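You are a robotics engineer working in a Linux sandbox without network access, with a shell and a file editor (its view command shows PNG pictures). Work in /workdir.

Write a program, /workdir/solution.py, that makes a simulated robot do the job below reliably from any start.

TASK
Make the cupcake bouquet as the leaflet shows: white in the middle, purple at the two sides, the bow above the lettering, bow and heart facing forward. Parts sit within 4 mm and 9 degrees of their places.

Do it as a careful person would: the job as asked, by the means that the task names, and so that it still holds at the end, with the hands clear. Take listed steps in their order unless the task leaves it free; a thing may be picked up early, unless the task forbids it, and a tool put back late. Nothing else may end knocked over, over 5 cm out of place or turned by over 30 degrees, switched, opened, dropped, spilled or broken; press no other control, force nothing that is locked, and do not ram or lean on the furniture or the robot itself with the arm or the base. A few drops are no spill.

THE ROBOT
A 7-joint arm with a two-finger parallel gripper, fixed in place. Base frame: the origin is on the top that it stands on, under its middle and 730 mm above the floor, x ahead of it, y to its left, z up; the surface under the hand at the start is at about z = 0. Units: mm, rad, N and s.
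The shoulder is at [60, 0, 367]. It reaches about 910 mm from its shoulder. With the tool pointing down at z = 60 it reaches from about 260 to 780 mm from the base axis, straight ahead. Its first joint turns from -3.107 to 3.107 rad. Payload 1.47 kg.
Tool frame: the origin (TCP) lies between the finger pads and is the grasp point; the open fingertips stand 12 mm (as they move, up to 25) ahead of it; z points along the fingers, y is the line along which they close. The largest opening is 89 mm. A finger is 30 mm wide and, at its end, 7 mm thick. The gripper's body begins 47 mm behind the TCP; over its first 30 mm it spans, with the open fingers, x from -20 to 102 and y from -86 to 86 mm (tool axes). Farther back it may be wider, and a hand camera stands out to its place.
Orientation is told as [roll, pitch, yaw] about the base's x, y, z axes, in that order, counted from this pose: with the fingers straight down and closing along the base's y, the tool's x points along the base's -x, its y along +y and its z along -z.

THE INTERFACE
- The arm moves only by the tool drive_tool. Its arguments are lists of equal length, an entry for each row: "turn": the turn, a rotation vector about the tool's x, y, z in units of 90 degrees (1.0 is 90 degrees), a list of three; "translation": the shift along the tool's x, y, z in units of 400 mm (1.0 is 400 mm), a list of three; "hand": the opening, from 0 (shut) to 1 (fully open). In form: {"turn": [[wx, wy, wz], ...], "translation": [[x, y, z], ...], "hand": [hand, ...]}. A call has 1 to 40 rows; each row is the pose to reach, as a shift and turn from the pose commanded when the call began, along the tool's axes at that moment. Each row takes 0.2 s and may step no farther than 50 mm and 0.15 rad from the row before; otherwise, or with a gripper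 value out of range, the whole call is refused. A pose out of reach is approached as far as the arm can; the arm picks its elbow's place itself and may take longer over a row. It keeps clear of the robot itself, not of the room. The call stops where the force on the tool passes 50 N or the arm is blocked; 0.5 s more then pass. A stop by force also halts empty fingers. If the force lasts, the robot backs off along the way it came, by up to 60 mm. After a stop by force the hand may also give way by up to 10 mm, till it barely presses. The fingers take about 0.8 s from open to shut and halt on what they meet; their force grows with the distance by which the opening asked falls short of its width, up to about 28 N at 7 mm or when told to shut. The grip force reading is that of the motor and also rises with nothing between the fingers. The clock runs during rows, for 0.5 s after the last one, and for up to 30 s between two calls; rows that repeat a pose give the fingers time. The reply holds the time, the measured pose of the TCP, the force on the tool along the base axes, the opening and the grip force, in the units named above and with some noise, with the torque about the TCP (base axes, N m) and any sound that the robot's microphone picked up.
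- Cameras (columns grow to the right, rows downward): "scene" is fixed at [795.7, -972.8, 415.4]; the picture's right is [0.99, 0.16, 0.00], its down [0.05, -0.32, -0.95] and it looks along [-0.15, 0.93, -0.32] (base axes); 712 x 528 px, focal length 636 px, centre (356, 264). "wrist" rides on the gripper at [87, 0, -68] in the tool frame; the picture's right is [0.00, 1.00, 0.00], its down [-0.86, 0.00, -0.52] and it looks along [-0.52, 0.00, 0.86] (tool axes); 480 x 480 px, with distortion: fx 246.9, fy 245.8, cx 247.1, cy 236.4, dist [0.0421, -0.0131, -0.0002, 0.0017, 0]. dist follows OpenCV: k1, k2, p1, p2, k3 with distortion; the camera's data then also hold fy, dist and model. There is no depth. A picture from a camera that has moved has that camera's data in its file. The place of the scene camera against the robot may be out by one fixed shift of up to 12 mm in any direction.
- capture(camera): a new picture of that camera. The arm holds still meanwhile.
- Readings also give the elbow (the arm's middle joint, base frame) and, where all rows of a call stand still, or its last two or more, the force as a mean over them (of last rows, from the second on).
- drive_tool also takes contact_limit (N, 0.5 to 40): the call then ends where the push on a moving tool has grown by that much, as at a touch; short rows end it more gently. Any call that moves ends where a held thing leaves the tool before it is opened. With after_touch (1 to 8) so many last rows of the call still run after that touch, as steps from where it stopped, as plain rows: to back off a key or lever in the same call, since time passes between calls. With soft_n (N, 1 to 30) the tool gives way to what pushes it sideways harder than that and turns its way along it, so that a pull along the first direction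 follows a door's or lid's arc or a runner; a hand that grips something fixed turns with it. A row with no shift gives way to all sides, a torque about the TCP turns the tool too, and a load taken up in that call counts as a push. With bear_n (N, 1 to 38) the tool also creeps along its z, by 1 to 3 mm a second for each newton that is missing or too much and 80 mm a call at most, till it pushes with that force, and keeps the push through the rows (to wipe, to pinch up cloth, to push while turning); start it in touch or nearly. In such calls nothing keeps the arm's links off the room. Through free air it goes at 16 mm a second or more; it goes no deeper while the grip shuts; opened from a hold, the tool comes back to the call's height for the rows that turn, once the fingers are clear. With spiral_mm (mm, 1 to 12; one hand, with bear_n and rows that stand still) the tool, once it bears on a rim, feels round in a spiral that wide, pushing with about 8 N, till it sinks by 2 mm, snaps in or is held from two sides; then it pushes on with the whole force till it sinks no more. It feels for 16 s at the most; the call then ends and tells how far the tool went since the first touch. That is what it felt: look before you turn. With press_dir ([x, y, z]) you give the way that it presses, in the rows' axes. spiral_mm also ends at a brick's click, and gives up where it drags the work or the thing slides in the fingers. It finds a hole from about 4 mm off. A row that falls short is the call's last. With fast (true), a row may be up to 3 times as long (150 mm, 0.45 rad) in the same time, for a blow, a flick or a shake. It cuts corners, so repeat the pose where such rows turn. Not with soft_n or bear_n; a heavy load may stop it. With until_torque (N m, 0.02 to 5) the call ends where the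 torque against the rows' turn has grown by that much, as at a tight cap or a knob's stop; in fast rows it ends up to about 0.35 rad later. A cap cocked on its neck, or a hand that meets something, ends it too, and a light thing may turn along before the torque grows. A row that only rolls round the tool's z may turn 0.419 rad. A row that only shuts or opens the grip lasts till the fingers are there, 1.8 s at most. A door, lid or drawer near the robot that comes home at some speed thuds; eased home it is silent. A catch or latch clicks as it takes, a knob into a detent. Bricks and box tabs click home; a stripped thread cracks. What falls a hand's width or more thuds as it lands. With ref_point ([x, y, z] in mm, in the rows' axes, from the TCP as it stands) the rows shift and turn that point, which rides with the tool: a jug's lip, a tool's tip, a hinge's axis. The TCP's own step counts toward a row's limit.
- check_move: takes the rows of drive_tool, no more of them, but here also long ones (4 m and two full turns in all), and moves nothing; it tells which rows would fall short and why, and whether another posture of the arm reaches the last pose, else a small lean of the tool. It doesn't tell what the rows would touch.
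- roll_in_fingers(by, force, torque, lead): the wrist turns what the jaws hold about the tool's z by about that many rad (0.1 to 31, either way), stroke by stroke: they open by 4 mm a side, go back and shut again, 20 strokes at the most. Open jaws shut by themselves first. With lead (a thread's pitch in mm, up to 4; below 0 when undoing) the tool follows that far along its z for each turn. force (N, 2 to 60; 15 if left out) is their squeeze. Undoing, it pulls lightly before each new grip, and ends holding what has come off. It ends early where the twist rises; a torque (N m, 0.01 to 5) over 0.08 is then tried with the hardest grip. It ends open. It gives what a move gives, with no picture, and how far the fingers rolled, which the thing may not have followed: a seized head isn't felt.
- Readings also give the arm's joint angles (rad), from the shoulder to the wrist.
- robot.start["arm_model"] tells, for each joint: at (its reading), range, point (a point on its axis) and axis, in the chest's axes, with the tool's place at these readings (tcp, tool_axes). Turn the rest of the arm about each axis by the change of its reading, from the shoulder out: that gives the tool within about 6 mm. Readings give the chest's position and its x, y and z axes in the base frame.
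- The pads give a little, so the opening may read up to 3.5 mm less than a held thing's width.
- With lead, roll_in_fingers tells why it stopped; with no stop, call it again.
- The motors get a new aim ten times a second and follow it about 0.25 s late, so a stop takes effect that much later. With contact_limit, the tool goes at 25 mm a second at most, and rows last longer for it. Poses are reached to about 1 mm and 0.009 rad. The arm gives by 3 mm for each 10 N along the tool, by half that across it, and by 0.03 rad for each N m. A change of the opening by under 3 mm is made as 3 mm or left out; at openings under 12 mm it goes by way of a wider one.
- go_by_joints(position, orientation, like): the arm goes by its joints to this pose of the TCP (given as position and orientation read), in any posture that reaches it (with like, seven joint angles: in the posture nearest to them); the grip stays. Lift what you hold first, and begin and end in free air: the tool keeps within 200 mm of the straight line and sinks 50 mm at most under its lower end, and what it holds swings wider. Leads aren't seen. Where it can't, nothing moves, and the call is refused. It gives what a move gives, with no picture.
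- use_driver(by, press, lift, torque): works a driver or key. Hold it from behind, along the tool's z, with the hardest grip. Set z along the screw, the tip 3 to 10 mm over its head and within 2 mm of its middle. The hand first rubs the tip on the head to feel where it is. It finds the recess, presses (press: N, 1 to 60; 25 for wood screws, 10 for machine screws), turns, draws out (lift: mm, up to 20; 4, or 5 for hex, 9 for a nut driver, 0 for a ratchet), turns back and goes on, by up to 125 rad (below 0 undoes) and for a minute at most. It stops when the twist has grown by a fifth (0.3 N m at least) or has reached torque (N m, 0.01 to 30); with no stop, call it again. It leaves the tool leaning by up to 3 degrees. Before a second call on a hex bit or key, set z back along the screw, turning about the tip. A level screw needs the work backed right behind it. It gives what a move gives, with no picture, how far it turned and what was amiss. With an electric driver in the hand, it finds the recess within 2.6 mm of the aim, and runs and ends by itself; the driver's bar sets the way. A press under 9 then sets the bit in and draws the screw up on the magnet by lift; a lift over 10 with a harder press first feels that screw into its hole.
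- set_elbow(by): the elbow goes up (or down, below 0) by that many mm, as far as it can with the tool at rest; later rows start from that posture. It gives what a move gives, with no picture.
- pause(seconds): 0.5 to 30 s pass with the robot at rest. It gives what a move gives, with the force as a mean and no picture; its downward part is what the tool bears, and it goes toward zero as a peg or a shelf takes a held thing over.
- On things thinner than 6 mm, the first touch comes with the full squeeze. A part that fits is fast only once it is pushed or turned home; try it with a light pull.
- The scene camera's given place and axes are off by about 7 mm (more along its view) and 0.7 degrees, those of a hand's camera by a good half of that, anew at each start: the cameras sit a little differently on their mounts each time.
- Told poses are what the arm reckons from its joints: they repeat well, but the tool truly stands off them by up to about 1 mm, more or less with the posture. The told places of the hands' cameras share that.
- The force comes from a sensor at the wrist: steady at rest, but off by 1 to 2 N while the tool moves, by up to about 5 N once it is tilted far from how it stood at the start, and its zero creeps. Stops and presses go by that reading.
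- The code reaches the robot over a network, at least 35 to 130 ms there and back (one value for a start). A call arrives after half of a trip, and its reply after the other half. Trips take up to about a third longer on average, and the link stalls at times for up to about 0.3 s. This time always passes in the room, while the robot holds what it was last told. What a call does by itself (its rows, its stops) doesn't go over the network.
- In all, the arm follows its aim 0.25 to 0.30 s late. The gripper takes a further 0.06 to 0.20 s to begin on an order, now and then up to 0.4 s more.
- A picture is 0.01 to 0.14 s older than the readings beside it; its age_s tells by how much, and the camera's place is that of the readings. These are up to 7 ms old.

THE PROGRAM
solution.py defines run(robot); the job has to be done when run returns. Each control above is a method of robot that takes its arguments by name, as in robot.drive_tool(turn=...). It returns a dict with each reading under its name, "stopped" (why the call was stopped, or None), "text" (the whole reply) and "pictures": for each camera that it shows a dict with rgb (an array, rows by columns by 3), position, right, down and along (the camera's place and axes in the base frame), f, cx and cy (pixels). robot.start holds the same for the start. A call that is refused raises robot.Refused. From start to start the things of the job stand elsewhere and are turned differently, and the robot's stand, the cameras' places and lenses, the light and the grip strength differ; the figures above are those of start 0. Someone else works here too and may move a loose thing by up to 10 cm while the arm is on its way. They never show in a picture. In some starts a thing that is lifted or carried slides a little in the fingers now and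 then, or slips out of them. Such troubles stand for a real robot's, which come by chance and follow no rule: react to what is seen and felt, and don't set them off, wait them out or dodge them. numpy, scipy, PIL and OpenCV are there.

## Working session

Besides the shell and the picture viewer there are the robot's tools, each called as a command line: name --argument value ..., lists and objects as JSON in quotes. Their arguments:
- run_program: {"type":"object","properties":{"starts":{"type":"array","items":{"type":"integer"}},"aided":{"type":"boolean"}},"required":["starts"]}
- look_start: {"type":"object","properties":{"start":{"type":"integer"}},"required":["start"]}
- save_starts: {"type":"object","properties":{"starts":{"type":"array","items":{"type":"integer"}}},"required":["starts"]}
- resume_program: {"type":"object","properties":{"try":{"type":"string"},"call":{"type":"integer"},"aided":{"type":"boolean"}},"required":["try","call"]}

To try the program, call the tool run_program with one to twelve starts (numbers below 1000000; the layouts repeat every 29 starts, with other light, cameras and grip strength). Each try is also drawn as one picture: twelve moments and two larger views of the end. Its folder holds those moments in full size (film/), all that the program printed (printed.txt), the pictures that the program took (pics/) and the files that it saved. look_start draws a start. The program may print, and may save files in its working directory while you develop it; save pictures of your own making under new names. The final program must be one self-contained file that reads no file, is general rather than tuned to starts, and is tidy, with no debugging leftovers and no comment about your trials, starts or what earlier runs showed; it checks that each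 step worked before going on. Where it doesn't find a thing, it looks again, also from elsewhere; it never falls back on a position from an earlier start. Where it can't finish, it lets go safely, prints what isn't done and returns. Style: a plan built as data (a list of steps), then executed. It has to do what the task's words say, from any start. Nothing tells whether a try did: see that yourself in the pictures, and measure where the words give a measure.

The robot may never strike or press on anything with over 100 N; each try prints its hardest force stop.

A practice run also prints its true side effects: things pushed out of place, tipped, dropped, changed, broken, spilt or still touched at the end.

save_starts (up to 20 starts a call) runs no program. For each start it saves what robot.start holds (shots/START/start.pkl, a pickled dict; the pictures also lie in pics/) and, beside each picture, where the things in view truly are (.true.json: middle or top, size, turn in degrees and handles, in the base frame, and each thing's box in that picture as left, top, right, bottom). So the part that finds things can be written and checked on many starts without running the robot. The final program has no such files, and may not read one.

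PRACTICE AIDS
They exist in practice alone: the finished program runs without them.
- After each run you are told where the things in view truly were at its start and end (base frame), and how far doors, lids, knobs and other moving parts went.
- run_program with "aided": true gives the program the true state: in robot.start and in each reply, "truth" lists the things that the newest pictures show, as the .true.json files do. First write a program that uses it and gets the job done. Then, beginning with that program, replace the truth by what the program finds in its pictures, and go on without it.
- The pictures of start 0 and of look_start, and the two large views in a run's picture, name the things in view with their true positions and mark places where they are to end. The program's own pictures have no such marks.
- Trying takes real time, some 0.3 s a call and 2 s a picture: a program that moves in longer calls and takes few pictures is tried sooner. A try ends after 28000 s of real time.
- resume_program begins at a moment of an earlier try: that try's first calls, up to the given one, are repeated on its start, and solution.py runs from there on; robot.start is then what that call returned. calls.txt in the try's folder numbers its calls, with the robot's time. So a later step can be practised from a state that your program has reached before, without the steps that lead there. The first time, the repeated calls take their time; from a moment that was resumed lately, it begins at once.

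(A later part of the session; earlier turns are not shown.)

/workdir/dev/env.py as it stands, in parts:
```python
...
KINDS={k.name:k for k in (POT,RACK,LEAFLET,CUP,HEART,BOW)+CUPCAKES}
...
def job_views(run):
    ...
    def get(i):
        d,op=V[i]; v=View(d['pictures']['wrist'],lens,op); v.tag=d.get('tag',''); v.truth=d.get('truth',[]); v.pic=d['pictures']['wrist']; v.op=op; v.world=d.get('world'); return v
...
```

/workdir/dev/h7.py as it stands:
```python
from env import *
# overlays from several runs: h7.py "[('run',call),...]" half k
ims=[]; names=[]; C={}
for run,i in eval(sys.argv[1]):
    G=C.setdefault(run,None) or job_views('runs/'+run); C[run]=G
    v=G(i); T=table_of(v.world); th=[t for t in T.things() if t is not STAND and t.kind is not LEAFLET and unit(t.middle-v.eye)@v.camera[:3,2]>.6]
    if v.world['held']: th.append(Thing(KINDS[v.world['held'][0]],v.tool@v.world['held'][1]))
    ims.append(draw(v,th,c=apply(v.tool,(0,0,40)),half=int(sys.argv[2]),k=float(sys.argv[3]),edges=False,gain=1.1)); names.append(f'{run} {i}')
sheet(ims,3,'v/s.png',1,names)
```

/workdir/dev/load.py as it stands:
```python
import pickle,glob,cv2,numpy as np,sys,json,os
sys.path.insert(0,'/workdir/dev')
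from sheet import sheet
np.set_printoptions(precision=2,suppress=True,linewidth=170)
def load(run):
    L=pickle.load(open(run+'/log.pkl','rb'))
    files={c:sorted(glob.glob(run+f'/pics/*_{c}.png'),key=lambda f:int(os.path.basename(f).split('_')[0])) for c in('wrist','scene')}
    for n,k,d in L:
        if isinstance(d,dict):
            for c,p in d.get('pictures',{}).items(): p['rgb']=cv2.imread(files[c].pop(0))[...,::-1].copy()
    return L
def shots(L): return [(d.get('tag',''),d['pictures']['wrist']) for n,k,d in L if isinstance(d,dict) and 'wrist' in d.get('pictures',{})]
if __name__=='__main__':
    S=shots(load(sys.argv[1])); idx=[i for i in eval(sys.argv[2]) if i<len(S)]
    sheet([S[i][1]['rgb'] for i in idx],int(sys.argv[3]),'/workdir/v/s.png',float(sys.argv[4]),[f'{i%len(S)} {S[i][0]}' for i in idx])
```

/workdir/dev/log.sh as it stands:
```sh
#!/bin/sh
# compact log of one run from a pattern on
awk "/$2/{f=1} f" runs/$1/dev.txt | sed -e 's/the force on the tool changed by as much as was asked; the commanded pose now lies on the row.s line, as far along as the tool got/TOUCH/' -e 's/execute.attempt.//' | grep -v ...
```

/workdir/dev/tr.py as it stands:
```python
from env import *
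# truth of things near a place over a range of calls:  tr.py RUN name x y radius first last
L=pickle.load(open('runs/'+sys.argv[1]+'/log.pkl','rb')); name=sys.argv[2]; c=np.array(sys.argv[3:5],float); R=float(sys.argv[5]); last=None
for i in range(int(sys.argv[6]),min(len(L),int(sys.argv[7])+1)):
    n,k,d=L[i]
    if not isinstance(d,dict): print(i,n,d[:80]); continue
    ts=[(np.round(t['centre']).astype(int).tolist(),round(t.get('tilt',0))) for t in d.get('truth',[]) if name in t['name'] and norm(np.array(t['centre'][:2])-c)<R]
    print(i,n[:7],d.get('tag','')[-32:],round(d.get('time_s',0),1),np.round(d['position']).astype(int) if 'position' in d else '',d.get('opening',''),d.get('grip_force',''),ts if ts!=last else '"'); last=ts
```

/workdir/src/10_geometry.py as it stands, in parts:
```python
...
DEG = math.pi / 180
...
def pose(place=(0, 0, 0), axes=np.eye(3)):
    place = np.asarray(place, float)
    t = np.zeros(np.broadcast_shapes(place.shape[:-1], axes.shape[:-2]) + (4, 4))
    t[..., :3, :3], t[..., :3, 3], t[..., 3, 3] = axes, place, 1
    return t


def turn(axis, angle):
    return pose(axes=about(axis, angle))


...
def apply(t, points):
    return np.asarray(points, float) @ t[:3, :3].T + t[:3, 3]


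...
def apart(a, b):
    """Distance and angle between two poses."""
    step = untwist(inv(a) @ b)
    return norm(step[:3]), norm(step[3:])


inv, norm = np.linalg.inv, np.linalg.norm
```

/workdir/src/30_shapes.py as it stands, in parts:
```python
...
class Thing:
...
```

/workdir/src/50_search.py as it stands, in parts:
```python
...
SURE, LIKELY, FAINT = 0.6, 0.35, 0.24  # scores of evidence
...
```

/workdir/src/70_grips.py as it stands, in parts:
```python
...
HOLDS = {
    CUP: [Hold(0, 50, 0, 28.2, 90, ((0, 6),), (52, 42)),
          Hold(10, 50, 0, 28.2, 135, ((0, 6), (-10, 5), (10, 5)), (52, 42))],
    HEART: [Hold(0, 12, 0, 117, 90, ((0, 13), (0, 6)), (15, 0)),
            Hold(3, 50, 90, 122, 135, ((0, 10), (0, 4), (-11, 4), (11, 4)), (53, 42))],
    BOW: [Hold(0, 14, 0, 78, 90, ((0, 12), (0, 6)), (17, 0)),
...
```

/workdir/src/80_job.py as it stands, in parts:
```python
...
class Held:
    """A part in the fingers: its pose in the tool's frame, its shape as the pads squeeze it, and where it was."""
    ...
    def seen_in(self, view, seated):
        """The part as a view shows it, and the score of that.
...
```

```bash
cd /workdir && python3 dev/tr.py 044_start43 purple 490 0 330 214 275; dev/log.sh 044_start43 c216 34
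```

```text
214 go_by_j o_work/go/travel/<genexpr>/swing 321.8 [ 495 -136  174] 63.6 0.0 [([493, -139, 24], 0)]
215 go_by_j o_work/go/travel/<genexpr>/swing 322.8 [ 498 -137  114] 63.6 0.0 "
216 capture cute/attempt/fetch/take/approach 0    "
217 drive_t attempt/fetch/take/approach/grip 324.1 [ 498 -137  115] 63.6 0.2 "
218 go_by_j o_work/go/travel/<genexpr>/swing 325.4 [ 492 -157  112] 63.6 0.1 "
219 capture cute/attempt/fetch/take/approach 0    "
220 drive_t ttempt/fetch/take/close_on/slide 327.2 [ 496 -145   88] 63.6 0.0 "
221 drive_t ttempt/fetch/take/close_on/slide 329.6 [ 494 -140   44] 63.6 0.2 "
222 capture cute/attempt/fetch/take/close_on 0    "
223 drive_t ttempt/fetch/take/close_on/slide 332.2 [ 493 -138   44] 63.6 0.0 "
224 drive_t attempt/fetch/take/close_on/grip 333.5 [ 493 -138   44] 51.5 0.1 "
225 drive_t attempt/fetch/take/close_on/grip 334.5 [ 493 -138   44] 44.8 2.7 [([494, -139, 24], 0)]
226 pause /take/close_on/await_steady_grip 335.6 [ 493 -138   44] 44.5 1.8 "
227 pause /take/close_on/await_steady_grip 336.8 [ 493 -138   44] 44.5 1.3 "
228 drive_t ttempt/fetch/take/withdraw/slide 339.0 [ 494 -138   95] 43.1 0.1 [([535, -120, 22], 77)]
229 capture /attempt/fetch/take/measure_held 0    [([535, -122, 22], 77)]
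230 go_by_j d_back/go/travel/<genexpr>/swing 341.1 [ 460 -127  440] 43.1 0.0 [([535, -120, 22], 77)]
231 drive_t xecute/recover/find_missing/grip 342.5 [ 460 -127  440] 88.5 0.0 "
232 go_by_j ews_of/go/travel/<genexpr>/swing 344.4 [ 559 -136  312] 88.5 0.0 "
233 capture te/recover/find_missing/views_of 0    "
234 go_by_j ews_of/go/travel/<genexpr>/swing 348.4 [459 -80 312] 88.5 0.1 "
235 capture te/recover/find_missing/views_of 0    "
236 go_by_j ews_of/go/travel/<genexpr>/swing 353.2 [ 432 -164  312] 88.5 0.0 "
237 capture te/recover/find_missing/views_of 0    "
238 go_by_j ews_of/go/travel/<genexpr>/swing 366.3 [ 548 -124  116] 88.5 0.0 "
239 capture set_aside/take/approach/views_of 0    "
240 go_by_j ews_of/go/travel/<genexpr>/swing 369.6 [ 537 -111  176] 88.5 0.1 "
241 go_by_j ews_of/go/travel/<genexpr>/swing 370.6 [ 537 -112  116] 88.5 0.1 "
242 capture set_aside/take/approach/views_of 0    "
243 go_by_j ews_of/go/travel/<genexpr>/swing 371.8 [ 537 -110  176] 88.5 0.1 "
244 go_by_j ews_of/go/travel/<genexpr>/swing 377.5 [ 544 -147  113] 88.5 0.0 "
245 capture set_aside/take/approach/views_of 0    "
246 drive_t tch/set_aside/take/approach/grip 382.3 [ 544 -147  113] 63.6 0.0 "
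247 go_by_j o_work/go/travel/<genexpr>/swing 385.9 [ 550 -120  223] 63.6 0.2 "
248 go_by_j o_work/go/travel/<genexpr>/swing 387.1 [ 580 -127   92] 63.6 0.1 "
249 capture pt/fetch/set_aside/take/approach 0    "
250 drive_t ch/set_aside/take/close_on/slide 392.1 [ 568 -126   70] 63.6 0.1 "
251 drive_t ch/set_aside/take/close_on/slide 394.5 [ 545 -121   32] 63.6 0.0 "
252 capture pt/fetch/set_aside/take/close_on 0    "
253 drive_t ch/set_aside/take/close_on/slide 395.8 [ 546 -121   31] 63.6 0.1 "
254 drive_t tch/set_aside/take/close_on/grip 397.0 [ 546 -121   31] 51.5 0.0 "
255 drive_t tch/set_aside/take/close_on/grip 398.0 [ 546 -121   31] 44.8 1.4 "
256 pause /take/close_on/await_steady_grip 399.2 [ 546 -121   32] 39.2 0.1 "
257 pause /take/close_on/await_steady_grip 400.4 [ 546 -121   31] 44.0 1.7 "
258 pause /take/close_on/await_steady_grip 401.5 [ 546 -121   31] 44.0 1.3 "
259 pause /take/close_on/await_steady_grip 402.7 [ 546 -121   31] 44.0 1.1 "
260 drive_t ch/set_aside/take/withdraw/slide 404.6 [ 545 -121   81] 44.8 4.3 [([538, -118, 61], 35)]
261 capture etch/set_aside/take/measure_held 0    "
262 go_by_j o_work/go/travel/<genexpr>/swing 406.2 [ 546 -120  211] 43.7 1.3 [([538, -117, 191], 35)]
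263 go_by_j o_work/go/travel/<genexpr>/swing 410.0 [477 199 107] 43.7 1.4 [([463, 211, 94], 44)]
264 capture /set_aside/put_down/measure_held 0    "
265 go_by_j d_back/go/travel/<genexpr>/swing 414.1 [439 181 441] 43.7 1.2 [([442, 185, 419], 7)]
266 drive_t xecute/recover/find_missing/grip 415.5 [439 181 440] 88.5 0.1 []
267 go_by_j ews_of/go/travel/<genexpr>/swing 417.3 [519 251 312] 88.5 0.1 "
268 capture te/recover/find_missing/views_of 0    "
269 go_by_j ews_of/go/travel/<genexpr>/swing 421.2 [408 222 313] 88.5 0.0 "
270 capture te/recover/find_missing/views_of 0    "
271 go_by_j ews_of/go/travel/<genexpr>/swing 426.0 [446 143 312] 88.5 0.1 "
272 capture te/recover/find_missing/views_of 0    "
273 go_by_j d_back/go/travel/<genexpr>/swing 430.1 [454 146 440] 88.5 0.0 "
274 go_by_j ctures/go/travel/<genexpr>/swing 432.6 [ 25 398 396] 88.5 0.0 "
275 capture over/find_missing/sweep_pictures 0    "
c216 p75 sight [<purple cupcake [ 493.2 -138.5   27.9] t12.8> [V]] -> 0.53 (0.3s)
   grip cost 4.6 w 48 open 64 lean -0 [-0.42  0.4  -0.    2.2   0.35  0.65  0.63]
c219 p76 sight [<purple cupcake [ 492.9 -138.7   27.6] t6.9> [V V]] -> 0.57 (0.7s)
c222 p77 sight [<purple cupcake [ 493.  -138.3   27.2] t0.1> [V V V]] -> 0.57 (1.6s)
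228 STOP fetch/take/withdraw/slide stopped in row 5: the held thing left the tool; the commanded pose is now the measured one None [0.2, -0.1, 0.3]
   held 0.00 43.1 0.1 [-0. -0. -0.] [ 0. -0. -0.] 
c229 p78 measure_held [] RAISED Lost('the purple cupcake is not where it was')
c229 p78 take [<purple cupcake [ 493.  -138.3   27.2] t0.1> <functools._lru_cache_wrapper object at 0x7f065ed07ed0>] RAISED Lost('the purple cupcake is not where it was')
c229 p78 attempt [purple cupcake@left] RAISED Lost('the purple cupcake is not where it was')
c237 p81 find_missing [purple cupcake [ 492.93 -137.34   77.56]] -> None (7.7s)
c245 p84 sight [<purple cupcake [ 538.7 -121.1   21.7] t75.0> [V V V]] -> 0.59 (3.3s)
   grip cost 6.0 w 48 open 64 lean -45 [-0.21  0.98 -0.02  1.24 -0.02  1.45 -0.17]
c249 p85 sight [<purple cupcake [ 538.8 -121.1   21.5] t75.3> [V V V V]] -> 0.60 (3.9s)
c252 p86 sight [<purple cupcake [ 539.1 -120.7   21.4] t78.0> [V V V V V]] -> 0.60 (0.4s)
   held 0.19 44.8 4.3 [ 0.13 -0.08  0.15] [ 0.   -0.02 -0.  ] NOTE
   held 0.19 43.7 1.4 [ 0.19 -0.07  0.21] [ 0.   -0.03 -0.  ] NOTE
c264 p88 measure_held [] RAISED Lost('the purple cupcake is not where it was')
c264 p88 put_down [[T[471.2 203.8   0. ]]] RAISED Lost('the purple cupcake is not where it was')
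c264 p88 attempt [purple cupcake@left] RAISED Lost('the purple cupcake is not where it was')
   on pot NOTE purple cupcake 0.0 [-81.69   0.   127.47] [0.3  0.31 0.9 ]
   on pot NOTE purple cupcake 0.0 [-81.69   0.   127.47] [0.3  0.31 0.9 ]
   on pot NOTE purple cupcake 0.0 [-81.69   0.   127.47] [0.3  0.31 0.9 ]
c322 p115 find_missing [purple cupcake [471.87 203.92  97.55]] -> None (8.0s)
   grip cost 5.8 w 48 open 64 lean 15 [-1.09  0.4  -0.06  2.19  0.29  0.77  0.1 ]
c327 p116 sight [<purple cupcake [ 272.2 -364.3   27.6] t0.1> [V]] -> 0.66 (0.1s)
c330 p117 sight [<purple cupcake [ 272.3 -363.6   26.8] t0.2> [V V]] -> 0.67 (0.2s)
   held 0.62 44.5 2.1 [ 0.12 -0.06  0.13] [ 0.05 -2.04 -0.01] 
   held 0.65 44.5 1.9 [0.09 0.01 0.09] [ 0.04 -2.11 -0.  ] 
   pot 0.8 [ 0.44 -0.42  0.03 -0.    0.   -0.05]
   held 0.48 44.5 1.8 [0.09 0.03 0.1 ] [ 0.03 -2.07 -0.  ] 
   pot 0.78 [ 0.48 -0.32 -0.13  0.01 -0.01  0.03]
   held 0.57 44.5 1.3 [0.25 0.11 0.26] [ 0.03 -1.01 -0.  ] 
c346 p121 insert [purple cupcake@right] -> True (1.1s)
   seat purple cupcake right 1 score 0.74 tilt 0.9 1.4 [-0.03 -0.59  0.64] 
```

```bash
cd /workdir && python3 - <<'E'
import pickle
L=pickle.load(open('runs/044_start43/log.pkl','rb'))
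print([(i,) for i in range(214,270) if L[i][0]=='capture'])
E
python3 dev/h7.py "[('044_start43',222),('044_start43',229),('044_start43',249),('044_start43',252),('044_start43',259),('044_start43',264)]" 240 1
```

```text
[(216,), (219,), (222,), (229,), (233,), (235,), (237,), (239,), (242,), (245,), (249,), (252,), (261,), (264,), (268,)]Traceback (most recent call last):
  File "/workdir/dev/h7.py", line 6, in <module>
    v=G(i); T=table_of(v.world); th=[t for t in T.things() if t is not STAND and t.kind is not LEAFLET and unit(t.middle-v.eye)@v.camera[:3,2]>.6]
  File "/workdir/dev/env.py", line 60, in get
    d,op=V[i]; v=View(d['pictures']['wrist'],lens,op); v.tag=d.get('tag',''); v.truth=d.get('truth',[]); v.pic=d['pictures']['wrist']; v.op=op; v.world=d.get('world'); return v
         ~^^^
KeyError: 259
```

```bash
cd /workdir && python3 dev/h7.py "[('044_start43',222),('044_start43',229),('044_start43',249),('044_start43',252),('044_start43',261),('044_start43',264)]" 240 1
```

```text
(no output)
```

View /workdir/v/s.png

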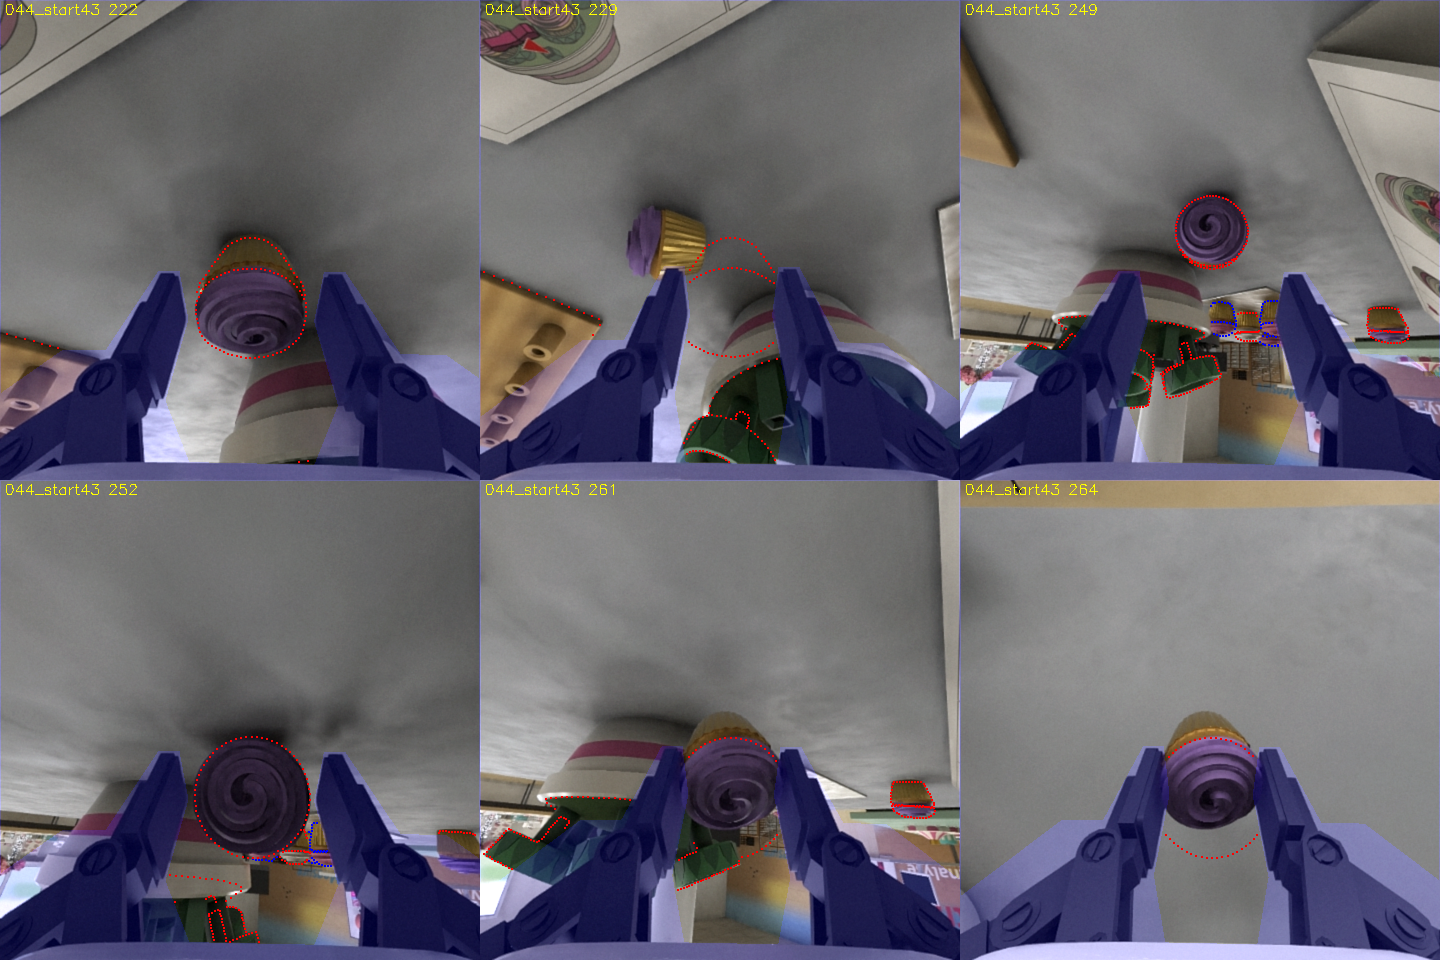

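```bash
cd /workdir; cat dev/c1.py; cat dev/env.py
```

```text
from env import *
n=0
for run in sorted(glob.glob('runs/03[4-9]*')+glob.glob('runs/0[4-9]*')):
    L=pickle.load(open(run+'/log.pkl','rb'))
    for i,(nm,k,d) in enumerate(L):
        if nm=='drive_tool' and isinstance(d,dict) and d['tag'].endswith('close_on/grip') and abs(k['hand'][0]*89-43.3)<.1:
            n+=1; j=i+1
            while L[j][0]=='pause': j+=1
            seq=[(L[m][2]['opening'],L[m][2]['grip_force']) for m in range(i,j)]
            if max(f for o,f in seq)>4.5: print(run,i,L[i-1][2]['opening'],seq)
print(n)
import sys,glob,time,os; sys.path.insert(0,'/workdir/dev')
os.environ['OMP_NUM_THREADS']=os.environ['OPENBLAS_NUM_THREADS']='1'
from load import *
for _f in sorted(glob.glob('/workdir/src/*.py')): exec(compile(open(_f).read(),_f,'exec'))
cv2.setNumThreads(1)
def tool_of(d): return pose(d['position'],Rotation.from_euler('xyz',d['orientation']).as_matrix()@DOWN_AXES)
def views_of(run,cal=True):
    L=load(run); d=L[0][2]; mount=inv(tool_of(d))@camera_pose(d['pictures']['wrist']); op=89; V=[]
    if cal is False: lens=lens_from_fingers([p for t,p in shots(L)[:6]],mount)
    else:
        lens=Lens(d['pictures']['wrist'],mount); lens.error=pickle.load(open('/workdir/v/cal.pkl','rb'))[run][0] if cal is True else cal
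    for n,k,d in L:
        if not isinstance(d,dict): continue
        op=d.get('opening',op)
        if 'wrist' in d.get('pictures',{}):
            v=View(d['pictures']['wrist'],lens,op); v.tag=d.get('tag',''); v.truth=d.get('truth',[]); v.pic=d['pictures']['wrist']; v.op=op; V.append(v)
    return lens,V
def draw(v,things,c=None,half=100,k=3,others=[],reach=2,edges=True,gain=1.3):
    u=v.project(np.asarray(c if c is not None else things[0].middle,float)) if half<240 else np.array([240,240.])
    M=np.array([[k,0,-(u[0]-half)*k],[0,k,-(u[1]-half)*k]],float)
    im=cv2.warpAffine(v.pic['rgb']/v.lens.cast*gain+(v.free==0)[...,None]*np.array([0,0,50]),M,(int(2*half*k),)*2,flags=cv2.INTER_CUBIC); im=np.clip(im,0,255).astype(np.uint8)
    def dots(P,col,s):
        for x,y in P@M[:,:2].T+M[:,2]:
            if 0<=x<im.shape[1]-1 and 0<=y<im.shape[0]-1: im[int(y):int(y)+s,int(x):int(x)+s]=col
    for t in things:
        e=find_edges(v,t,[o for o in list(things)+list(others) if o is not t],reach)
        if edges: dots(e.pixels[e.found],(255,255,0),2)
        dots(v.project(apply(t.pose,e.points)),(255,0,0) if t.kind.name not in('heart','bow','pink cupcake') else (0,0,255),2)
    return im
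def true_things(V,name): 
    out={}
    for v in V:
        for t in v.truth:
            if name in t['name']: out[tuple(np.round(np.array(t['centre'][:2])/1).tolist())]=t
    res=[]
    for t in out.values():
        if all(norm(np.subtract(t['centre'],r['centre']))>8 for r in res): res.append(t)
    return res
RUNS=sorted(glob.glob('/workdir/runs/00[78]*'))
_LOG=open(os.devnull,'w')
KINDS={k.name:k for k in (POT,RACK,LEAFLET,CUP,HEART,BOW)+CUPCAKES}
def table_of(w):
    T=Table()
    for n,p in w['things']:
        th=Thing(KINDS[n],p.copy())
        if n in('pot','rack','leaflet'): setattr(T,n,th)
        else: T.loose.append(th)
    T.done=[PLAN[i] for i in w['done']]; return T
def job_views(run):
    L=load(run); d=L[0][2]; mount=inv(tool_of(d))@camera_pose(d['pictures']['wrist']); op=89; V={}
    lens=Lens(d['pictures']['wrist'],mount)
    for i,(n,k,d) in enumerate(L):
        if not isinstance(d,dict): continue
        op=d.get('opening',op)
        if 'wrist' in d.get('pictures',{}):
            w=d.get('world')
            if w and w['error'] is not None: lens.error=w['error']
            V[i]=(d,op)
    def get(i):
        d,op=V[i]; v=View(d['pictures']['wrist'],lens,op); v.tag=d.get('tag',''); v.truth=d.get('truth',[]); v.pic=d['pictures']['wrist']; v.op=op; v.world=d.get('world'); return v
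    get.all={i:d.get('tag','') for i,(d,op) in V.items()}; get.L=L; get.lens=lens
    return get
```

```bash
cd /workdir && cat > dev/k1.py <<'E'
from env import *
rows=[]
for run in sorted(glob.glob('runs/03[0-9]*')+glob.glob('runs/0[4-9]*')):
    try: L=pickle.load(open(run+'/log.pkl','rb'))
    except Exception: continue
    asked=89; last=None
    for i,(nm,k,d) in enumerate(L):
        if not isinstance(d,dict): continue
        if nm=='drive_tool': asked=k['hand'][0]*89
        if 'opening' in d: last=d
        if abs(asked-43.3)<.1 and 'opening' in d and 'close_on' not in d.get('tag',''):
            ts=[t for t in d.get('truth',[]) if 'cupcake' in t['name'] and norm(np.array(t['centre'])-d['position'])<32]
            rows.append((run[5:],i,nm,bool(ts),d['opening'],d['grip_force']))
H=np.array([(r[4],r[5]) for r in rows if r[3]]); N=np.array([(r[4],r[5]) for r in rows if not r[3]])
print(len(H),len(N))
print('held opening',np.percentile(H[:,0],[0,.2,1,5,25,50,75,95,100]),'force',np.percentile(H[:,1],[0,.2,1,5,25,50,75,95,99,100]))
print('not',np.percentile(N[:,0],[0,1,5,25,50,75,95,100]),'force',np.percentile(N[:,1],[0,1,5,25,50,75,90,95,100]))
print([r for r in rows if r[3] and (r[5]<.9 or r[4]<43.8)])
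print([r for r in rows if not r[3] and r[5]>.5][:40])
E
python3 dev/k1.py
```

```text
1446 18
held opening [42.  42.1 42.3 42.8 44.  44.3 44.4 44.6 44.9] force [0.7 0.8 1.  1.2 1.6 1.9 2.2 3.  3.7 4.3]
not [42.8 42.8 42.8 43.1 43.3 43.7 43.7 43.7] force [0.   0.   0.   0.   0.   0.1  0.1  0.11 0.2 ]
[('034_start0', 324, 'drive_tool', True, 43.1, 1.8), ('034_start0', 326, 'go_by_joints', True, 43.1, 1.8), ('034_start0', 327, 'go_by_joints', True, 43.1, 2.0), ('034_start0', 329, 'drive_tool', True, 43.1, 1.8), ('034_start0', 331, 'drive_tool', True, 43.1, 1.9), ('034_start0', 332, 'drive_tool', True, 43.1, 1.8), ('034_start0', 349, 'drive_tool', True, 43.5, 1.3), ('034_start0', 351, 'go_by_joints', True, 43.5, 1.8), ('034_start0', 352, 'go_by_joints', True, 43.5, 2.1), ('034_start0', 354, 'drive_tool', True, 43.5, 1.4), ('034_start0', 356, 'drive_tool', True, 43.5, 1.6), ('034_start0', 357, 'drive_tool', True, 43.5, 2.3), ('034_start0', 419, 'drive_tool', True, 43.5, 3.1), ('034_start0', 421, 'go_by_joints', True, 43.5, 2.0), ('034_start0', 422, 'go_by_joints', True, 43.5, 2.3), ('034_start0', 423, 'go_by_joints', True, 43.5, 1.7), ('034_start0', 424, 'go_by_joints', True, 43.5, 2.4), ('034_start0', 426, 'drive_tool', True, 43.5, 2.5), ('034_start0', 532, 'drive_tool', True, 43.5, 1.2), ('034_start0', 534, 'go_by_joints', True, 43.5, 1.6), ('034_start0', 535, 'go_by_joints', True, 43.5, 2.1), ('034_start0', 537, 'drive_tool', True, 43.5, 1.3), ('034_start0', 539, 'drive_tool', True, 43.5, 1.9), ('034_start0', 540, 'drive_tool', True, 43.5, 1.2), ('035_start10', 277, 'drive_tool', True, 44.3, 0.8), ('035_start10', 298, 'go_by_joints', True, 43.7, 2.3), ('035_start10', 301, 'drive_tool', True, 43.7, 1.9), ('035_start10', 303, 'drive_tool', True, 43.7, 1.2), ('035_start10',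 304, 'drive_tool', True, 43.7, 1.9), ('035_start12', 208, 'go_by_joints', True, 44.4, 0.8), ('035_start12', 300, 'drive_tool', True, 42.4, 3.7), ('035_start12', 302, 'go_by_joints', True, 42.4, 3.4), ('035_start12', 304, 'drive_tool', True, 42.4, 3.4), ('035_start12', 306, 'drive_tool', True, 42.4, 3.5), ('035_start12', 307, 'drive_tool', True, 42.4, 3.7), ('035_start12', 355, 'drive_tool', True, 44.0, 0.8), ('035_start18', 222, 'drive_tool', True, 43.2, 1.8), ('035_start18', 224, 'go_by_joints', True, 43.6, 1.9), ('035_start18', 226, 'drive_tool', True, 43.6, 1.7), ('035_start18', 228, 'drive_tool', True, 43.6, 1.9), ('035_start18', 229, 'drive_tool', True, 43.6, 1.5), ('035_start18', 271, 'drive_tool', True, 43.6, 2.6), ('035_start18', 273, 'go_by_joints', True, 43.6, 2.1), ('035_start18', 274, 'go_by_joints', True, 43.6, 1.6), ('035_start18', 276, 'drive_tool', True, 43.6, 1.4), ('035_start18', 278, 'drive_tool', True, 43.6, 1.7), ('035_start18', 279, 'drive_tool', True, 43.6, 1.8), ('035_start28', 236, 'drive_tool', True, 43.2, 2.2), ('035_start28', 238, 'go_by_joints', True, 43.2, 1.6), ('035_start28', 239, 'go_by_joints', True, 43.2, 2.0), ('035_start28', 241, 'drive_tool', True, 43.2, 2.0), ('035_start28', 243, 'drive_tool', True, 43.2, 2.3), ('035_start28', 244, 'drive_tool', True, 43.2, 2.1), ('035_start28', 289, 'go_by_joints', True, 43.6, 2.4), ('035_start28', 290, 'go_by_joints', True, 43.6, 2.4), ('035_start28', 291, 'go_by_joints', True, 43.6, 2.0), ('035_start28', 293, 'drive_tool', True, 43.6, 2.5), ('035_start28', 295, 'drive_tool', True, 43.6, 2.3), ('035_start28', 296, 'drive_tool', True, 43.6, 2.2), ('036_start15', 255, 'drive_tool', True, 43.6, 1.9), ('036_start15', 257, 'go_by_joints', True, 43.6, 2.1), ('036_start15', 258, 'go_by_joints', True, 43.6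, 2.0), ('036_start15', 260, 'drive_tool', True, 43.6, 1.9), ('036_start15', 262, 'drive_tool', True, 43.6, 2.0), ('036_start15', 263, 'drive_tool', True, 43.6, 2.0), ('036_start15', 370, 'drive_tool', True, 43.6, 1.6), ('036_start15', 377, 'drive_tool', True, 43.6, 1.5), ('036_start17', 240, 'drive_tool', True, 43.6, 2.0), ('036_start17', 242, 'go_by_joints', True, 43.6, 1.6), ('036_start17', 243, 'go_by_joints', True, 43.6, 1.3), ('036_start17', 245, 'drive_tool', True, 43.6, 0.9), ('036_start17', 390, 'drive_tool', True, 42.8, 3.3), ('036_start17', 392, 'go_by_joints', True, 42.8, 3.3), ('036_start17', 393, 'go_by_joints', True, 42.8, 3.4), ('036_start17', 395, 'drive_tool', True, 42.8, 3.6), ('036_start17', 397, 'drive_tool', True, 42.8, 3.4), ('036_start17', 398, 'drive_tool', True, 42.8, 3.5), ('036_start21', 244, 'go_by_joints', True, 43.5, 2.4), ('036_start23', 232, 'drive_tool', True, 42.4, 3.1), ('036_start23', 234, 'go_by_joints', True, 42.4, 3.7), ('036_start23', 235, 'go_by_joints', True, 42.4, 3.7), ('036_start23', 237, 'drive_tool', True, 42.4, 3.4), ('036_start23', 239, 'drive_tool', True, 42.4, 3.7), ('036_start23', 240, 'drive_tool', True, 42.4, 3.4), ('036_start23', 256, 'drive_tool', True, 42.4, 3.5), ('036_start23', 258, 'go_by_joints', True, 42.4, 3.4), ('036_start23', 260, 'drive_tool', True, 42.4, 3.1), ('036_start23', 262, 'drive_tool', True, 42.4, 3.6), ('036_start23', 263, 'drive_tool', True, 42.4, 3.4), ('036_start23', 368, 'drive_tool', True, 43.6, 2.0), ('036_start23', 370, 'go_by_joints', True, 43.6, 1.6), ('036_start23', 371, 'go_by_joints', True, 43.6, 2.1), ('036_start23', 373, 'drive_tool', True, 43.6, 2.4), ('036_start23', 375, 'drive_tool', True, 43.6, 2.5), ('036_start23', 376, 'drive_tool', True, 43.6, 1.8), ('037_start21', 268, 'drive_tool',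 True, 43.5, 1.9), ('037_start21', 270, 'go_by_joints', True, 43.5, 2.2), ('037_start21', 271, 'go_by_joints', True, 43.5, 2.0), ('037_start21', 272, 'go_by_joints', True, 43.5, 2.1), ('037_start21', 274, 'drive_tool', True, 43.5, 1.5), ('037_start21', 276, 'drive_tool', True, 43.5, 1.4), ('037_start21', 277, 'drive_tool', True, 43.5, 2.0), ('037_start24', 305, 'drive_tool', True, 42.5, 3.3), ('037_start24', 307, 'go_by_joints', True, 42.5, 3.0), ('037_start24', 308, 'go_by_joints', True, 42.5, 3.3), ('037_start24', 309, 'go_by_joints', True, 42.5, 3.5), ('037_start24', 311, 'drive_tool', True, 42.5, 3.1), ('037_start24', 313, 'drive_tool', True, 42.5, 3.3), ('037_start24', 314, 'drive_tool', True, 42.5, 3.3), ('037_start24', 331, 'drive_tool', True, 42.5, 3.0), ('037_start24', 333, 'go_by_joints', True, 42.5, 2.9), ('037_start24', 334, 'go_by_joints', True, 42.5, 3.3), ('037_start24', 336, 'drive_tool', True, 42.5, 3.1), ('037_start24', 349, 'drive_tool', True, 43.3, 1.8), ('037_start24', 351, 'go_by_joints', True, 43.3, 2.5), ('037_start24', 353, 'drive_tool', True, 43.3, 2.3), ('037_start24', 355, 'drive_tool', True, 43.3, 2.3), ('037_start24', 356, 'drive_tool', True, 43.3, 2.5), ('037_start27', 216, 'drive_tool', True, 42.9, 3.8), ('037_start27', 218, 'go_by_joints', True, 42.9, 4.0), ('037_start27', 220, 'drive_tool', True, 42.9, 3.6), ('037_start27', 222, 'drive_tool', True, 42.9, 3.4), ('037_start27', 223, 'drive_tool', True, 42.9, 3.6), ('037_start27', 263, 'drive_tool', True, 42.9, 3.4), ('037_start27', 265, 'go_by_joints', True, 42.9, 3.0), ('037_start27', 266, 'go_by_joints', True, 42.9, 3.6), ('037_start27', 268, 'drive_tool', True, 42.9, 3.1), ('037_start27', 270, 'drive_tool', True, 42.9, 3.5), ('037_start27', 271, 'drive_tool', True, 42.9, 2.8), ('037_start27',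 314, 'drive_tool', True, 42.4, 2.7), ('037_start27', 316, 'go_by_joints', True, 42.4, 3.3), ('037_start27', 318, 'drive_tool', True, 42.4, 3.0), ('037_start27', 320, 'drive_tool', True, 42.4, 2.9), ('037_start27', 321, 'drive_tool', True, 42.4, 2.6), ('037_start4', 248, 'drive_tool', True, 44.5, 0.8), ('037_start4', 290, 'drive_tool', True, 43.7, 1.7), ('037_start4', 292, 'go_by_joints', True, 43.7, 1.6), ('037_start4', 358, 'drive_tool', True, 43.7, 1.9), ('037_start4', 360, 'go_by_joints', True, 43.7, 2.3), ('037_start4', 361, 'go_by_joints', True, 43.7, 2.5), ('037_start4', 363, 'drive_tool', True, 43.7, 1.7), ('037_start4', 365, 'drive_tool', True, 43.7, 1.9), ('037_start4', 366, 'drive_tool', True, 43.7, 1.8), ('037_start4', 404, 'drive_tool', True, 43.7, 2.0), ('037_start4', 406, 'go_by_joints', True, 43.7, 2.2), ('037_start4', 407, 'go_by_joints', True, 43.7, 1.9), ('037_start4', 409, 'drive_tool', True, 43.7, 1.5), ('037_start4', 411, 'drive_tool', True, 43.7, 1.6), ('037_start4', 412, 'drive_tool', True, 43.7, 2.2), ('037_start5', 212, 'drive_tool', True, 42.8, 3.3), ('037_start5', 214, 'go_by_joints', True, 42.8, 3.4), ('037_start5', 215, 'go_by_joints', True, 42.8, 3.8), ('037_start5', 217, 'drive_tool', True, 42.8, 3.2), ('037_start5', 219, 'drive_tool', True, 42.8, 3.3), ('037_start5', 220, 'drive_tool', True, 42.8, 3.0), ('037_start5', 284, 'drive_tool', True, 43.5, 2.4), ('037_start5', 286, 'go_by_joints', True, 43.5, 2.0), ('037_start5', 288, 'drive_tool', True, 43.5, 2.1), ('037_start5', 290, 'drive_tool', True, 43.5, 2.3), ('037_start5', 291, 'drive_tool', True, 43.5, 2.6), ('037_start5', 358, 'drive_tool', True, 42.3, 2.4), ('037_start5', 360, 'go_by_joints', True, 42.3, 3.0), ('037_start5', 361, 'go_by_joints', True, 42.3, 2.6), ('037_start5', 363, 'drive_tool',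 True, 42.3, 2.6), ('037_start5', 365, 'drive_tool', True, 42.3, 2.6), ('037_start5', 366, 'drive_tool', True, 42.3, 2.0), ('037_start7', 356, 'drive_tool', True, 43.5, 2.0), ('037_start7', 358, 'go_by_joints', True, 43.5, 1.4), ('037_start7', 364, 'drive_tool', True, 43.5, 1.9), ('042_start27', 16, 'drive_tool', True, 42.1, 3.1), ('042_start27', 18, 'go_by_joints', True, 42.1, 3.4), ('042_start27', 19, 'drive_tool', True, 42.1, 3.0), ('043_start27', 17, 'drive_tool', True, 42.1, 2.9), ('043_start27', 19, 'go_by_joints', True, 42.4, 3.1), ('043_start27', 20, 'drive_tool', True, 42.1, 3.4), ('043_start27', 106, 'drive_tool', True, 42.1, 3.9), ('043_start27', 108, 'go_by_joints', True, 42.1, 4.0), ('043_start27', 109, 'go_by_joints', True, 42.1, 4.1), ('043_start27', 111, 'drive_tool', True, 42.1, 4.3), ('043_start27', 113, 'drive_tool', True, 42.1, 3.9), ('043_start27', 114, 'drive_tool', True, 42.1, 4.2), ('044_start32', 396, 'go_by_joints', True, 44.4, 0.8), ('044_start42', 236, 'drive_tool', True, 42.8, 2.4), ('044_start42', 238, 'go_by_joints', True, 42.8, 2.3), ('044_start42', 239, 'go_by_joints', True, 42.8, 2.3), ('044_start42', 240, 'go_by_joints', True, 42.8, 2.3), ('044_start42', 242, 'drive_tool', True, 42.8, 2.3), ('044_start42', 244, 'drive_tool', True, 42.8, 2.3), ('044_start42', 245, 'drive_tool', True, 42.8, 2.7), ('044_start42', 309, 'drive_tool', True, 42.0, 3.3), ('044_start42', 311, 'go_by_joints', True, 42.0, 3.1), ('044_start42', 312, 'go_by_joints', True, 42.4, 3.2), ('044_start42', 314, 'drive_tool', True, 42.4, 3.3), ('044_start42', 316, 'drive_tool', True, 42.4, 2.9), ('044_start42', 317, 'drive_tool', True, 42.4, 3.2), ('044_start43', 262, 'go_by_joints', True, 43.7, 1.3), ('044_start43', 263, 'go_by_joints', True, 43.7, 1.4), ('044_start43', 265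, 'go_by_joints', True, 43.7, 1.2), ('044_start45', 277, 'drive_tool', True, 42.3, 3.3), ('044_start45', 279, 'go_by_joints', True, 42.3, 3.7), ('044_start45', 280, 'go_by_joints', True, 42.3, 3.1), ('044_start45', 282, 'drive_tool', True, 42.3, 3.5), ('044_start45', 284, 'drive_tool', True, 42.3, 3.8), ('044_start45', 285, 'drive_tool', True, 42.3, 3.5), ('044_start45', 301, 'drive_tool', True, 42.9, 2.4), ('044_start45', 303, 'go_by_joints', True, 42.9, 2.7), ('044_start45', 305, 'drive_tool', True, 42.9, 2.2), ('044_start45', 307, 'drive_tool', True, 42.9, 2.4), ('044_start45', 308, 'drive_tool', True, 42.9, 2.4), ('044_start45', 327, 'drive_tool', True, 43.5, 2.3), ('044_start45', 329, 'go_by_joints', True, 43.5, 2.4), ('044_start45', 331, 'drive_tool', True, 43.5, 2.2), ('044_start45', 333, 'drive_tool', True, 43.5, 2.4), ('044_start45', 334, 'drive_tool', True, 43.5, 2.2), ('044_start49', 302, 'drive_tool', True, 43.6, 1.5), ('044_start49', 304, 'go_by_joints', True, 43.6, 1.7), ('044_start49', 305, 'go_by_joints', True, 43.6, 1.3), ('044_start49', 307, 'drive_tool', True, 43.6, 1.7), ('044_start49', 309, 'drive_tool', True, 43.6, 1.4), ('044_start49', 310, 'drive_tool', True, 43.6, 2.3), ('044_start49', 332, 'drive_tool', True, 43.9, 0.7), ('044_start49', 335, 'drive_tool', True, 43.9, 0.8), ('044_start49', 480, 'go_by_joints', True, 43.6, 1.8), ('044_start49', 482, 'drive_tool', True, 43.6, 2.1), ('044_start49', 484, 'drive_tool', True, 43.6, 1.5), ('044_start49', 485, 'drive_tool', True, 43.6, 1.1), ('044_start54', 362, 'drive_tool', True, 43.7, 2.1), ('044_start54', 364, 'go_by_joints', True, 43.7, 2.0), ('044_start54', 366, 'drive_tool', True, 43.7, 1.9), ('044_start54', 368, 'drive_tool', True, 43.7, 2.4), ('044_start54', 369, 'drive_tool', True, 43.7, 1.5)]
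[]
```

```bash
cd /workdir && python3 dev/c1.py | tail -12 | cut -c1-220; grep -h "   held" runs/03[6-7]*/dev.txt runs/044*/dev.txt | awk '$2>0{print int($2*20)/20}' | sort -n | uniq -c | tr '\n' ' '; echo; grep "   held 0.[0-2][0-9]" runs/03[4-7]*/dev.txt runs/044*/dev.txt | grep -v "held 0.00" | cut -c1-150 | head -30; cat dev/g2.py; python3 dev/g2.py 044 | cut -c1-200 | head -30
```

```text
runs/036_start17 314 51.6 [(45.2, 3.3), (44.8, 2.2), (45.6, 7.2), (44.0, 2.3), (44.0, 2.3), (44.0, 1.9)]
runs/036_start17 385 51.6 [(45.2, 3.2), (43.2, 5.3), (42.8, 4.1), (42.8, 3.8), (42.8, 4.0)]
runs/036_start19 263 51.5 [(46.7, 8.0), (44.4, 1.1), (44.4, 2.0), (44.4, 2.1)]
runs/036_start19 310 51.5 [(45.3, 2.8), (45.5, 5.4), (44.9, 2.3), (44.4, 2.0), (44.4, 2.7)]
runs/036_start22 440 51.4 [(43.7, 8.5), (44.4, 2.6), (44.0, 1.5), (44.0, 2.0)]
runs/037_start24 370 51.4 [(42.2, 19.4), (39.2, 12.0), (44.4, 2.3), (44.0, 2.0), (44.0, 1.8)]
runs/037_start27 310 51.5 [(42.9, 4.6), (42.4, 2.8), (42.4, 3.1), (42.4, 3.1)]
runs/037_start5 280 51.7 [(45.2, 6.3), (43.5, 2.4), (43.5, 3.2), (43.5, 1.8)]
runs/037_start5 303 52.0 [(41.7, 19.0), (40.5, 16.2), (44.9, 1.4), (44.9, 1.0), (44.9, 1.1)]
runs/037_start6 302 51.6 [(45.2, 5.3), (53.2, 0.0), (44.5, 2.1), (44.5, 2.6), (44.5, 2.3)]
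runs/037_start7 225 51.6 [(45.9, 7.3), (44.3, 2.3), (44.3, 2.0), (44.3, 2.4)]
runs/037_start7 248 51.6 [(41.3, 18.4), (44.3, 2.7), (44.3, 2.5), (44.3, 3.0)]
      3 0.15       3 0.25       6 0.3      17 0.35      44 0.4      91 0.45     113 0.5     125 0.55     110 0.6     120 0.65     172 0.7     187 0.75     157 0.8     113 0.85      47 0.9       1 0.95 
runs/034_start4/dev.txt:   held 0.27 48.3 15.9 [-0.01 -0.04 -0.02] [ 0.06 -0.39 -0.06] NOTE
runs/035_start14/dev.txt:   held 0.29 48.4 16.6 [0.19 0.09 0.2 ] [-0.07  0.67  0.08] NOTE
runs/035_start14/dev.txt:   held 0.28 44.0 2.3 [-0.08  0.15 -0.08] [-0.02 -0.78  0.01] NOTE
runs/035_start4/dev.txt:   held 0.27 48.3 16.7 [ 0.16 -0.02  0.16] [ 0.04  0.19 -0.04] NOTE
runs/037_start4/dev.txt:   held 0.27 48.6 16.6 [ 0.05 -0.02  0.05] [ 0.03 -0.03 -0.03] NOTE
runs/037_start5/dev.txt:   held 0.28 47.3 24.8 [-0.33 -0.09 -0.33] [ 0.01  0.19 -0.03] NOTE
runs/044_start43/dev.txt:   held 0.19 44.8 4.3 [ 0.13 -0.08  0.15] [ 0.   -0.02 -0.  ] NOTE
runs/044_start43/dev.txt:   held 0.19 43.7 1.4 [ 0.19 -0.07  0.21] [ 0.   -0.03 -0.  ] NOTE
runs/044_start43/dev.txt:   held 0.29 44.5 1.5 [ 0.29 -0.07  0.3 ] [-0.   -1.26 -0.  ] NOTE
runs/044_start49/dev.txt:   held 0.18 49.0 20.7 [0.12 0.14 0.12] [-0.02  0.1   0.03] NOTE
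from env import *
# true slides of held things between consecutive measure_held calls
CZ={'stem cup':18.5,'heart':68,'bow':46.5}
for run in sorted(sum([glob.glob('runs/'+a+'*') for a in sys.argv[1:]],[])):
    if not os.path.exists(run+'/log.pkl'): continue
    L=pickle.load(open(run+'/log.pkl','rb')); last=None; n=0
    for i,(nm,k,d) in enumerate(L):
        if not isinstance(d,dict): continue
        if 'position' in d: T=tool_of(d)
        if not d.get('tag','').endswith('measure_held'): continue
        name,hp=d['world']['held']; c=apply(T@hp,Z*CZ.get(name,24)); key=name.split()[-1] if 'cake' not in name else 'cake'
        near=sorted([t for t in d.get('truth',[]) if key in t['name'] and ('cake' in t['name'])==(key=='cake') and norm(np.subtract(t['centre'],c))<30],key=lambda t:norm(np.subtract(t['centre'],c)))
        if 'take' in d['tag']: last=None
        if not near: continue
        p=apply(inv(T),near[0]['centre']); n+=1
        if last is not None and norm(p-last)>2: print(run,i,name,d['tag'].split('/')[-2],'slide',(p-last).round(1),'gravity',(-Z@T[:3,:3]).round(2),'tilt',near[0]['tilt'],round(angle_between((T@hp)[:3,2],Z)/DEG))
        last=p
    print(run,n)
runs/044_start30 62
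runs/044_start31 60
runs/044_start32 63
runs/044_start40 60
runs/044_start42 60
runs/044_start43 56
runs/044_start45 454 bow insert slide [ 1.8  0.4 -1.7] gravity [-0.21  0.57  0.79] tilt 35 35
runs/044_start45 60
runs/044_start49 94 stem cup insert slide [9.1 0.2 1.1] gravity [-0.04  0.35  0.93] tilt 25 24
runs/044_start49 65
runs/044_start54 365 pink cupcake insert slide [ 1.6 -1.5 -0.1] gravity [ 0.09 -0.11  0.99] tilt 24 25
runs/044_start54 60Traceback (most recent call last):
  File "/workdir/dev/c1.py", line 4, in <module>
    L=pickle.load(open(run+'/log.pkl','rb'))
                  ~~~~^^^^^^^^^^^^^^^^^^^^^
FileNotFoundError: [Errno 2] No such file or directory: 'runs/038_start5/log.pkl'
```

```bash
cd /workdir && grep -n -B3 -A6 "held 0.18" runs/044_start49/dev.txt | cut -c1-170; cat > dev/k2.py <<'E'
from env import *
from multiprocessing import Pool
# perturb the believed pose of a held part and see whether seen_in finds the way back
def one(run):
    G=job_views(run); rng=np.random.default_rng(len(run)+int(run.split('start')[1])); out=[]
    calls=[i for i,t in G.all.items() if t.endswith('measure_held') and 'lower_into' not in t and G.L[i][2]['world']['held'][0] not in('heart','bow')]
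    for i in rng.choice(calls,8,replace=False):
        v=G(i); name,hp=v.world['held']; K=KINDS[name]
        H=Held(Thing(K,np.eye(4)),HOLDS[K][0],hp,v.op); s0,sc0=H.seen_in(v,False)
        if sc0<.45 or apart(s0.pose,v.tool@hp)[0]>2: continue
        a=rng.uniform(0,2*np.pi); r=rng.uniform(3,11); sh=np.array([np.cos(a),0,np.sin(a)])*r; p=rng.choice([0,0,1,1])*rng.uniform(-.8,.8)
        piv=pose(apply(hp,K.middle)); H.pose=pose(sh)@piv@turn(1,p)@inv(piv)@hp
        t=time.process_time(); s,sc=H.seen_in(v,False); t=time.process_time()-t
        d,ang=apart(s.pose,v.tool@hp)
        out.append((run[5:],int(i),name[:4],sh.round(0).tolist(),round(p/DEG),round(sc0,2),round(sc,2),round(d,1),round(ang/DEG),round(t,1)))
    return out
if __name__=='__main__':
    R=sum(Pool(8).map(one,sorted(glob.glob('runs/044*')+glob.glob('runs/037*'))),[])
    for nm in('stem','cake'):
        Q=[r for r in R if (r[2]=='stem')==(nm=='stem')]; d=np.array([r[7] for r in Q])
        print(nm,len(Q),'foot err pct',np.percentile(d,[25,50,75,90,100]),'>4:',(d>4).sum(),'>8:',(d>8).sum(),'ang>10',sum(r[8]>10 for r in Q),'low score',sum(r[6]<FAINT for r in Q),'time',np.mean([r[9] for r in Q]).round(1))
    if len(sys.argv)>1:
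        for r in sorted(R,key=lambda r:-r[7])[:int(sys.argv[1])]: print(*r)
E
nproc; time python3 dev/k2.py 22
```

```text
191-c280 p93 measure_held [] -> V (0.3s)
192-   pot 0.52 [ 0.  0.  0. -0. -0.  0.]
193-c280 p93 locate_seat [stem cup@middle [V V]] -> T[ 397.1 -418.2   97. ] (0.1s)
194:   held 0.18 49.0 20.7 [0.12 0.14 0.12] [-0.02  0.1   0.03] NOTE
195-c283 p94 measure_held [] -> V (0.3s)
196-c285 p94 insert [stem cup@middle] -> True (0.8s)
197-   seat stem cup middle 1 score 0.66 tilt 0.5 0.9 [ 0.29 -0.22  1.36] 
198-c286 p95 check_seat [stem cup@middle [V]] -> None (0.0s)
199-c286 p95 attempt [stem cup@middle] -> None (10.6s)
200-   grip cost 5.5 w 48 open 64 lean 15 [-1.37  0.48 -0.09  2.03  0.19  0.73  0.96]
2
stem 68 foot err pct [ 1.8   4.15  6.93 11.29 17.9 ] >4: 34 >8: 12 ang>10 5 low score 0 time 0.5
cake 57 foot err pct [ 1.3   2.6   4.6   6.82 33.4 ] >4: 16 >8: 3 ang>10 1 low score 0 time 0.4
037_start26 366 pink [10.0, 0.0, -2.0] 26 0.48 0.31 33.4 52 0.4
044_start45 230 stem [5.0, 0.0, -7.0] -31 0.9 0.56 17.9 28 0.5
044_start42 165 stem [-2.0, 0.0, -3.0] -31 0.78 0.61 17.8 32 0.0
037_start6 189 stem [3.0, 0.0, 9.0] -29 0.88 0.81 15.5 28 0.5
044_start40 45 stem [4.0, 0.0, -9.0] -9 0.89 0.61 12.0 6 0.5
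044_start31 167 stem [-4.0, 0.0, -0.0] 23 0.81 0.62 11.8 23 0.7
044_start31 69 stem [-9.0, 0.0, 5.0] 32 0.68 0.54 11.8 5 0.4
037_start7 93 stem [-8.0, 0.0, 5.0] 0 0.77 0.53 11.5 5 0.5
037_start7 138 stem [-7.0, 0.0, 8.0] 0 0.87 0.59 11.2 2 0.6
044_start45 169 stem [6.0, 0.0, -4.0] 0 0.85 0.56 10.3 10 0.5
044_start42 212 purp [-1.0, 0.0, 11.0] -22 0.47 0.43 10.2 3 0.5
037_start6 217 purp [-9.0, 0.0, 2.0] -6 0.54 0.45 9.5 6 0.4
044_start31 193 stem [10.0, 0.0, -3.0] 0 0.71 0.54 9.5 0 0.5
044_start54 166 stem [-3.0, 0.0, 8.0] 0 0.75 0.59 9.1 2 0.5
044_start30 95 stem [-9.0, 0.0, 0.0] 21 0.69 0.55 8.7 4 0.6
037_start27 128 stem [-6.0, 0.0, 3.0] 0 0.69 0.63 7.9 5 0.0
037_start26 291 pink [7.0, 0.0, -4.0] 0 0.66 0.37 7.8 0 0.4
044_start31 188 stem [2.0, 0.0, -7.0] 10 0.88 0.66 7.8 7 0.5
037_start27 319 pink [4.0, 0.0, -6.0] 0 0.75 0.46 7.1 3 0.5
037_start26 245 purp [4.0, 0.0, -7.0] 0 0.68 0.31 7.0 2 0.4
044_start42 111 stem [-5.0, 0.0, 4.0] 0 0.9 0.7 7.0 3 0.0
044_start43 77 stem [-3.0, 0.0, 5.0] 0 0.81 0.64 7.0 4 0.5
real	0m50.187s
user	1m34.154s
sys	0m1.690s
```

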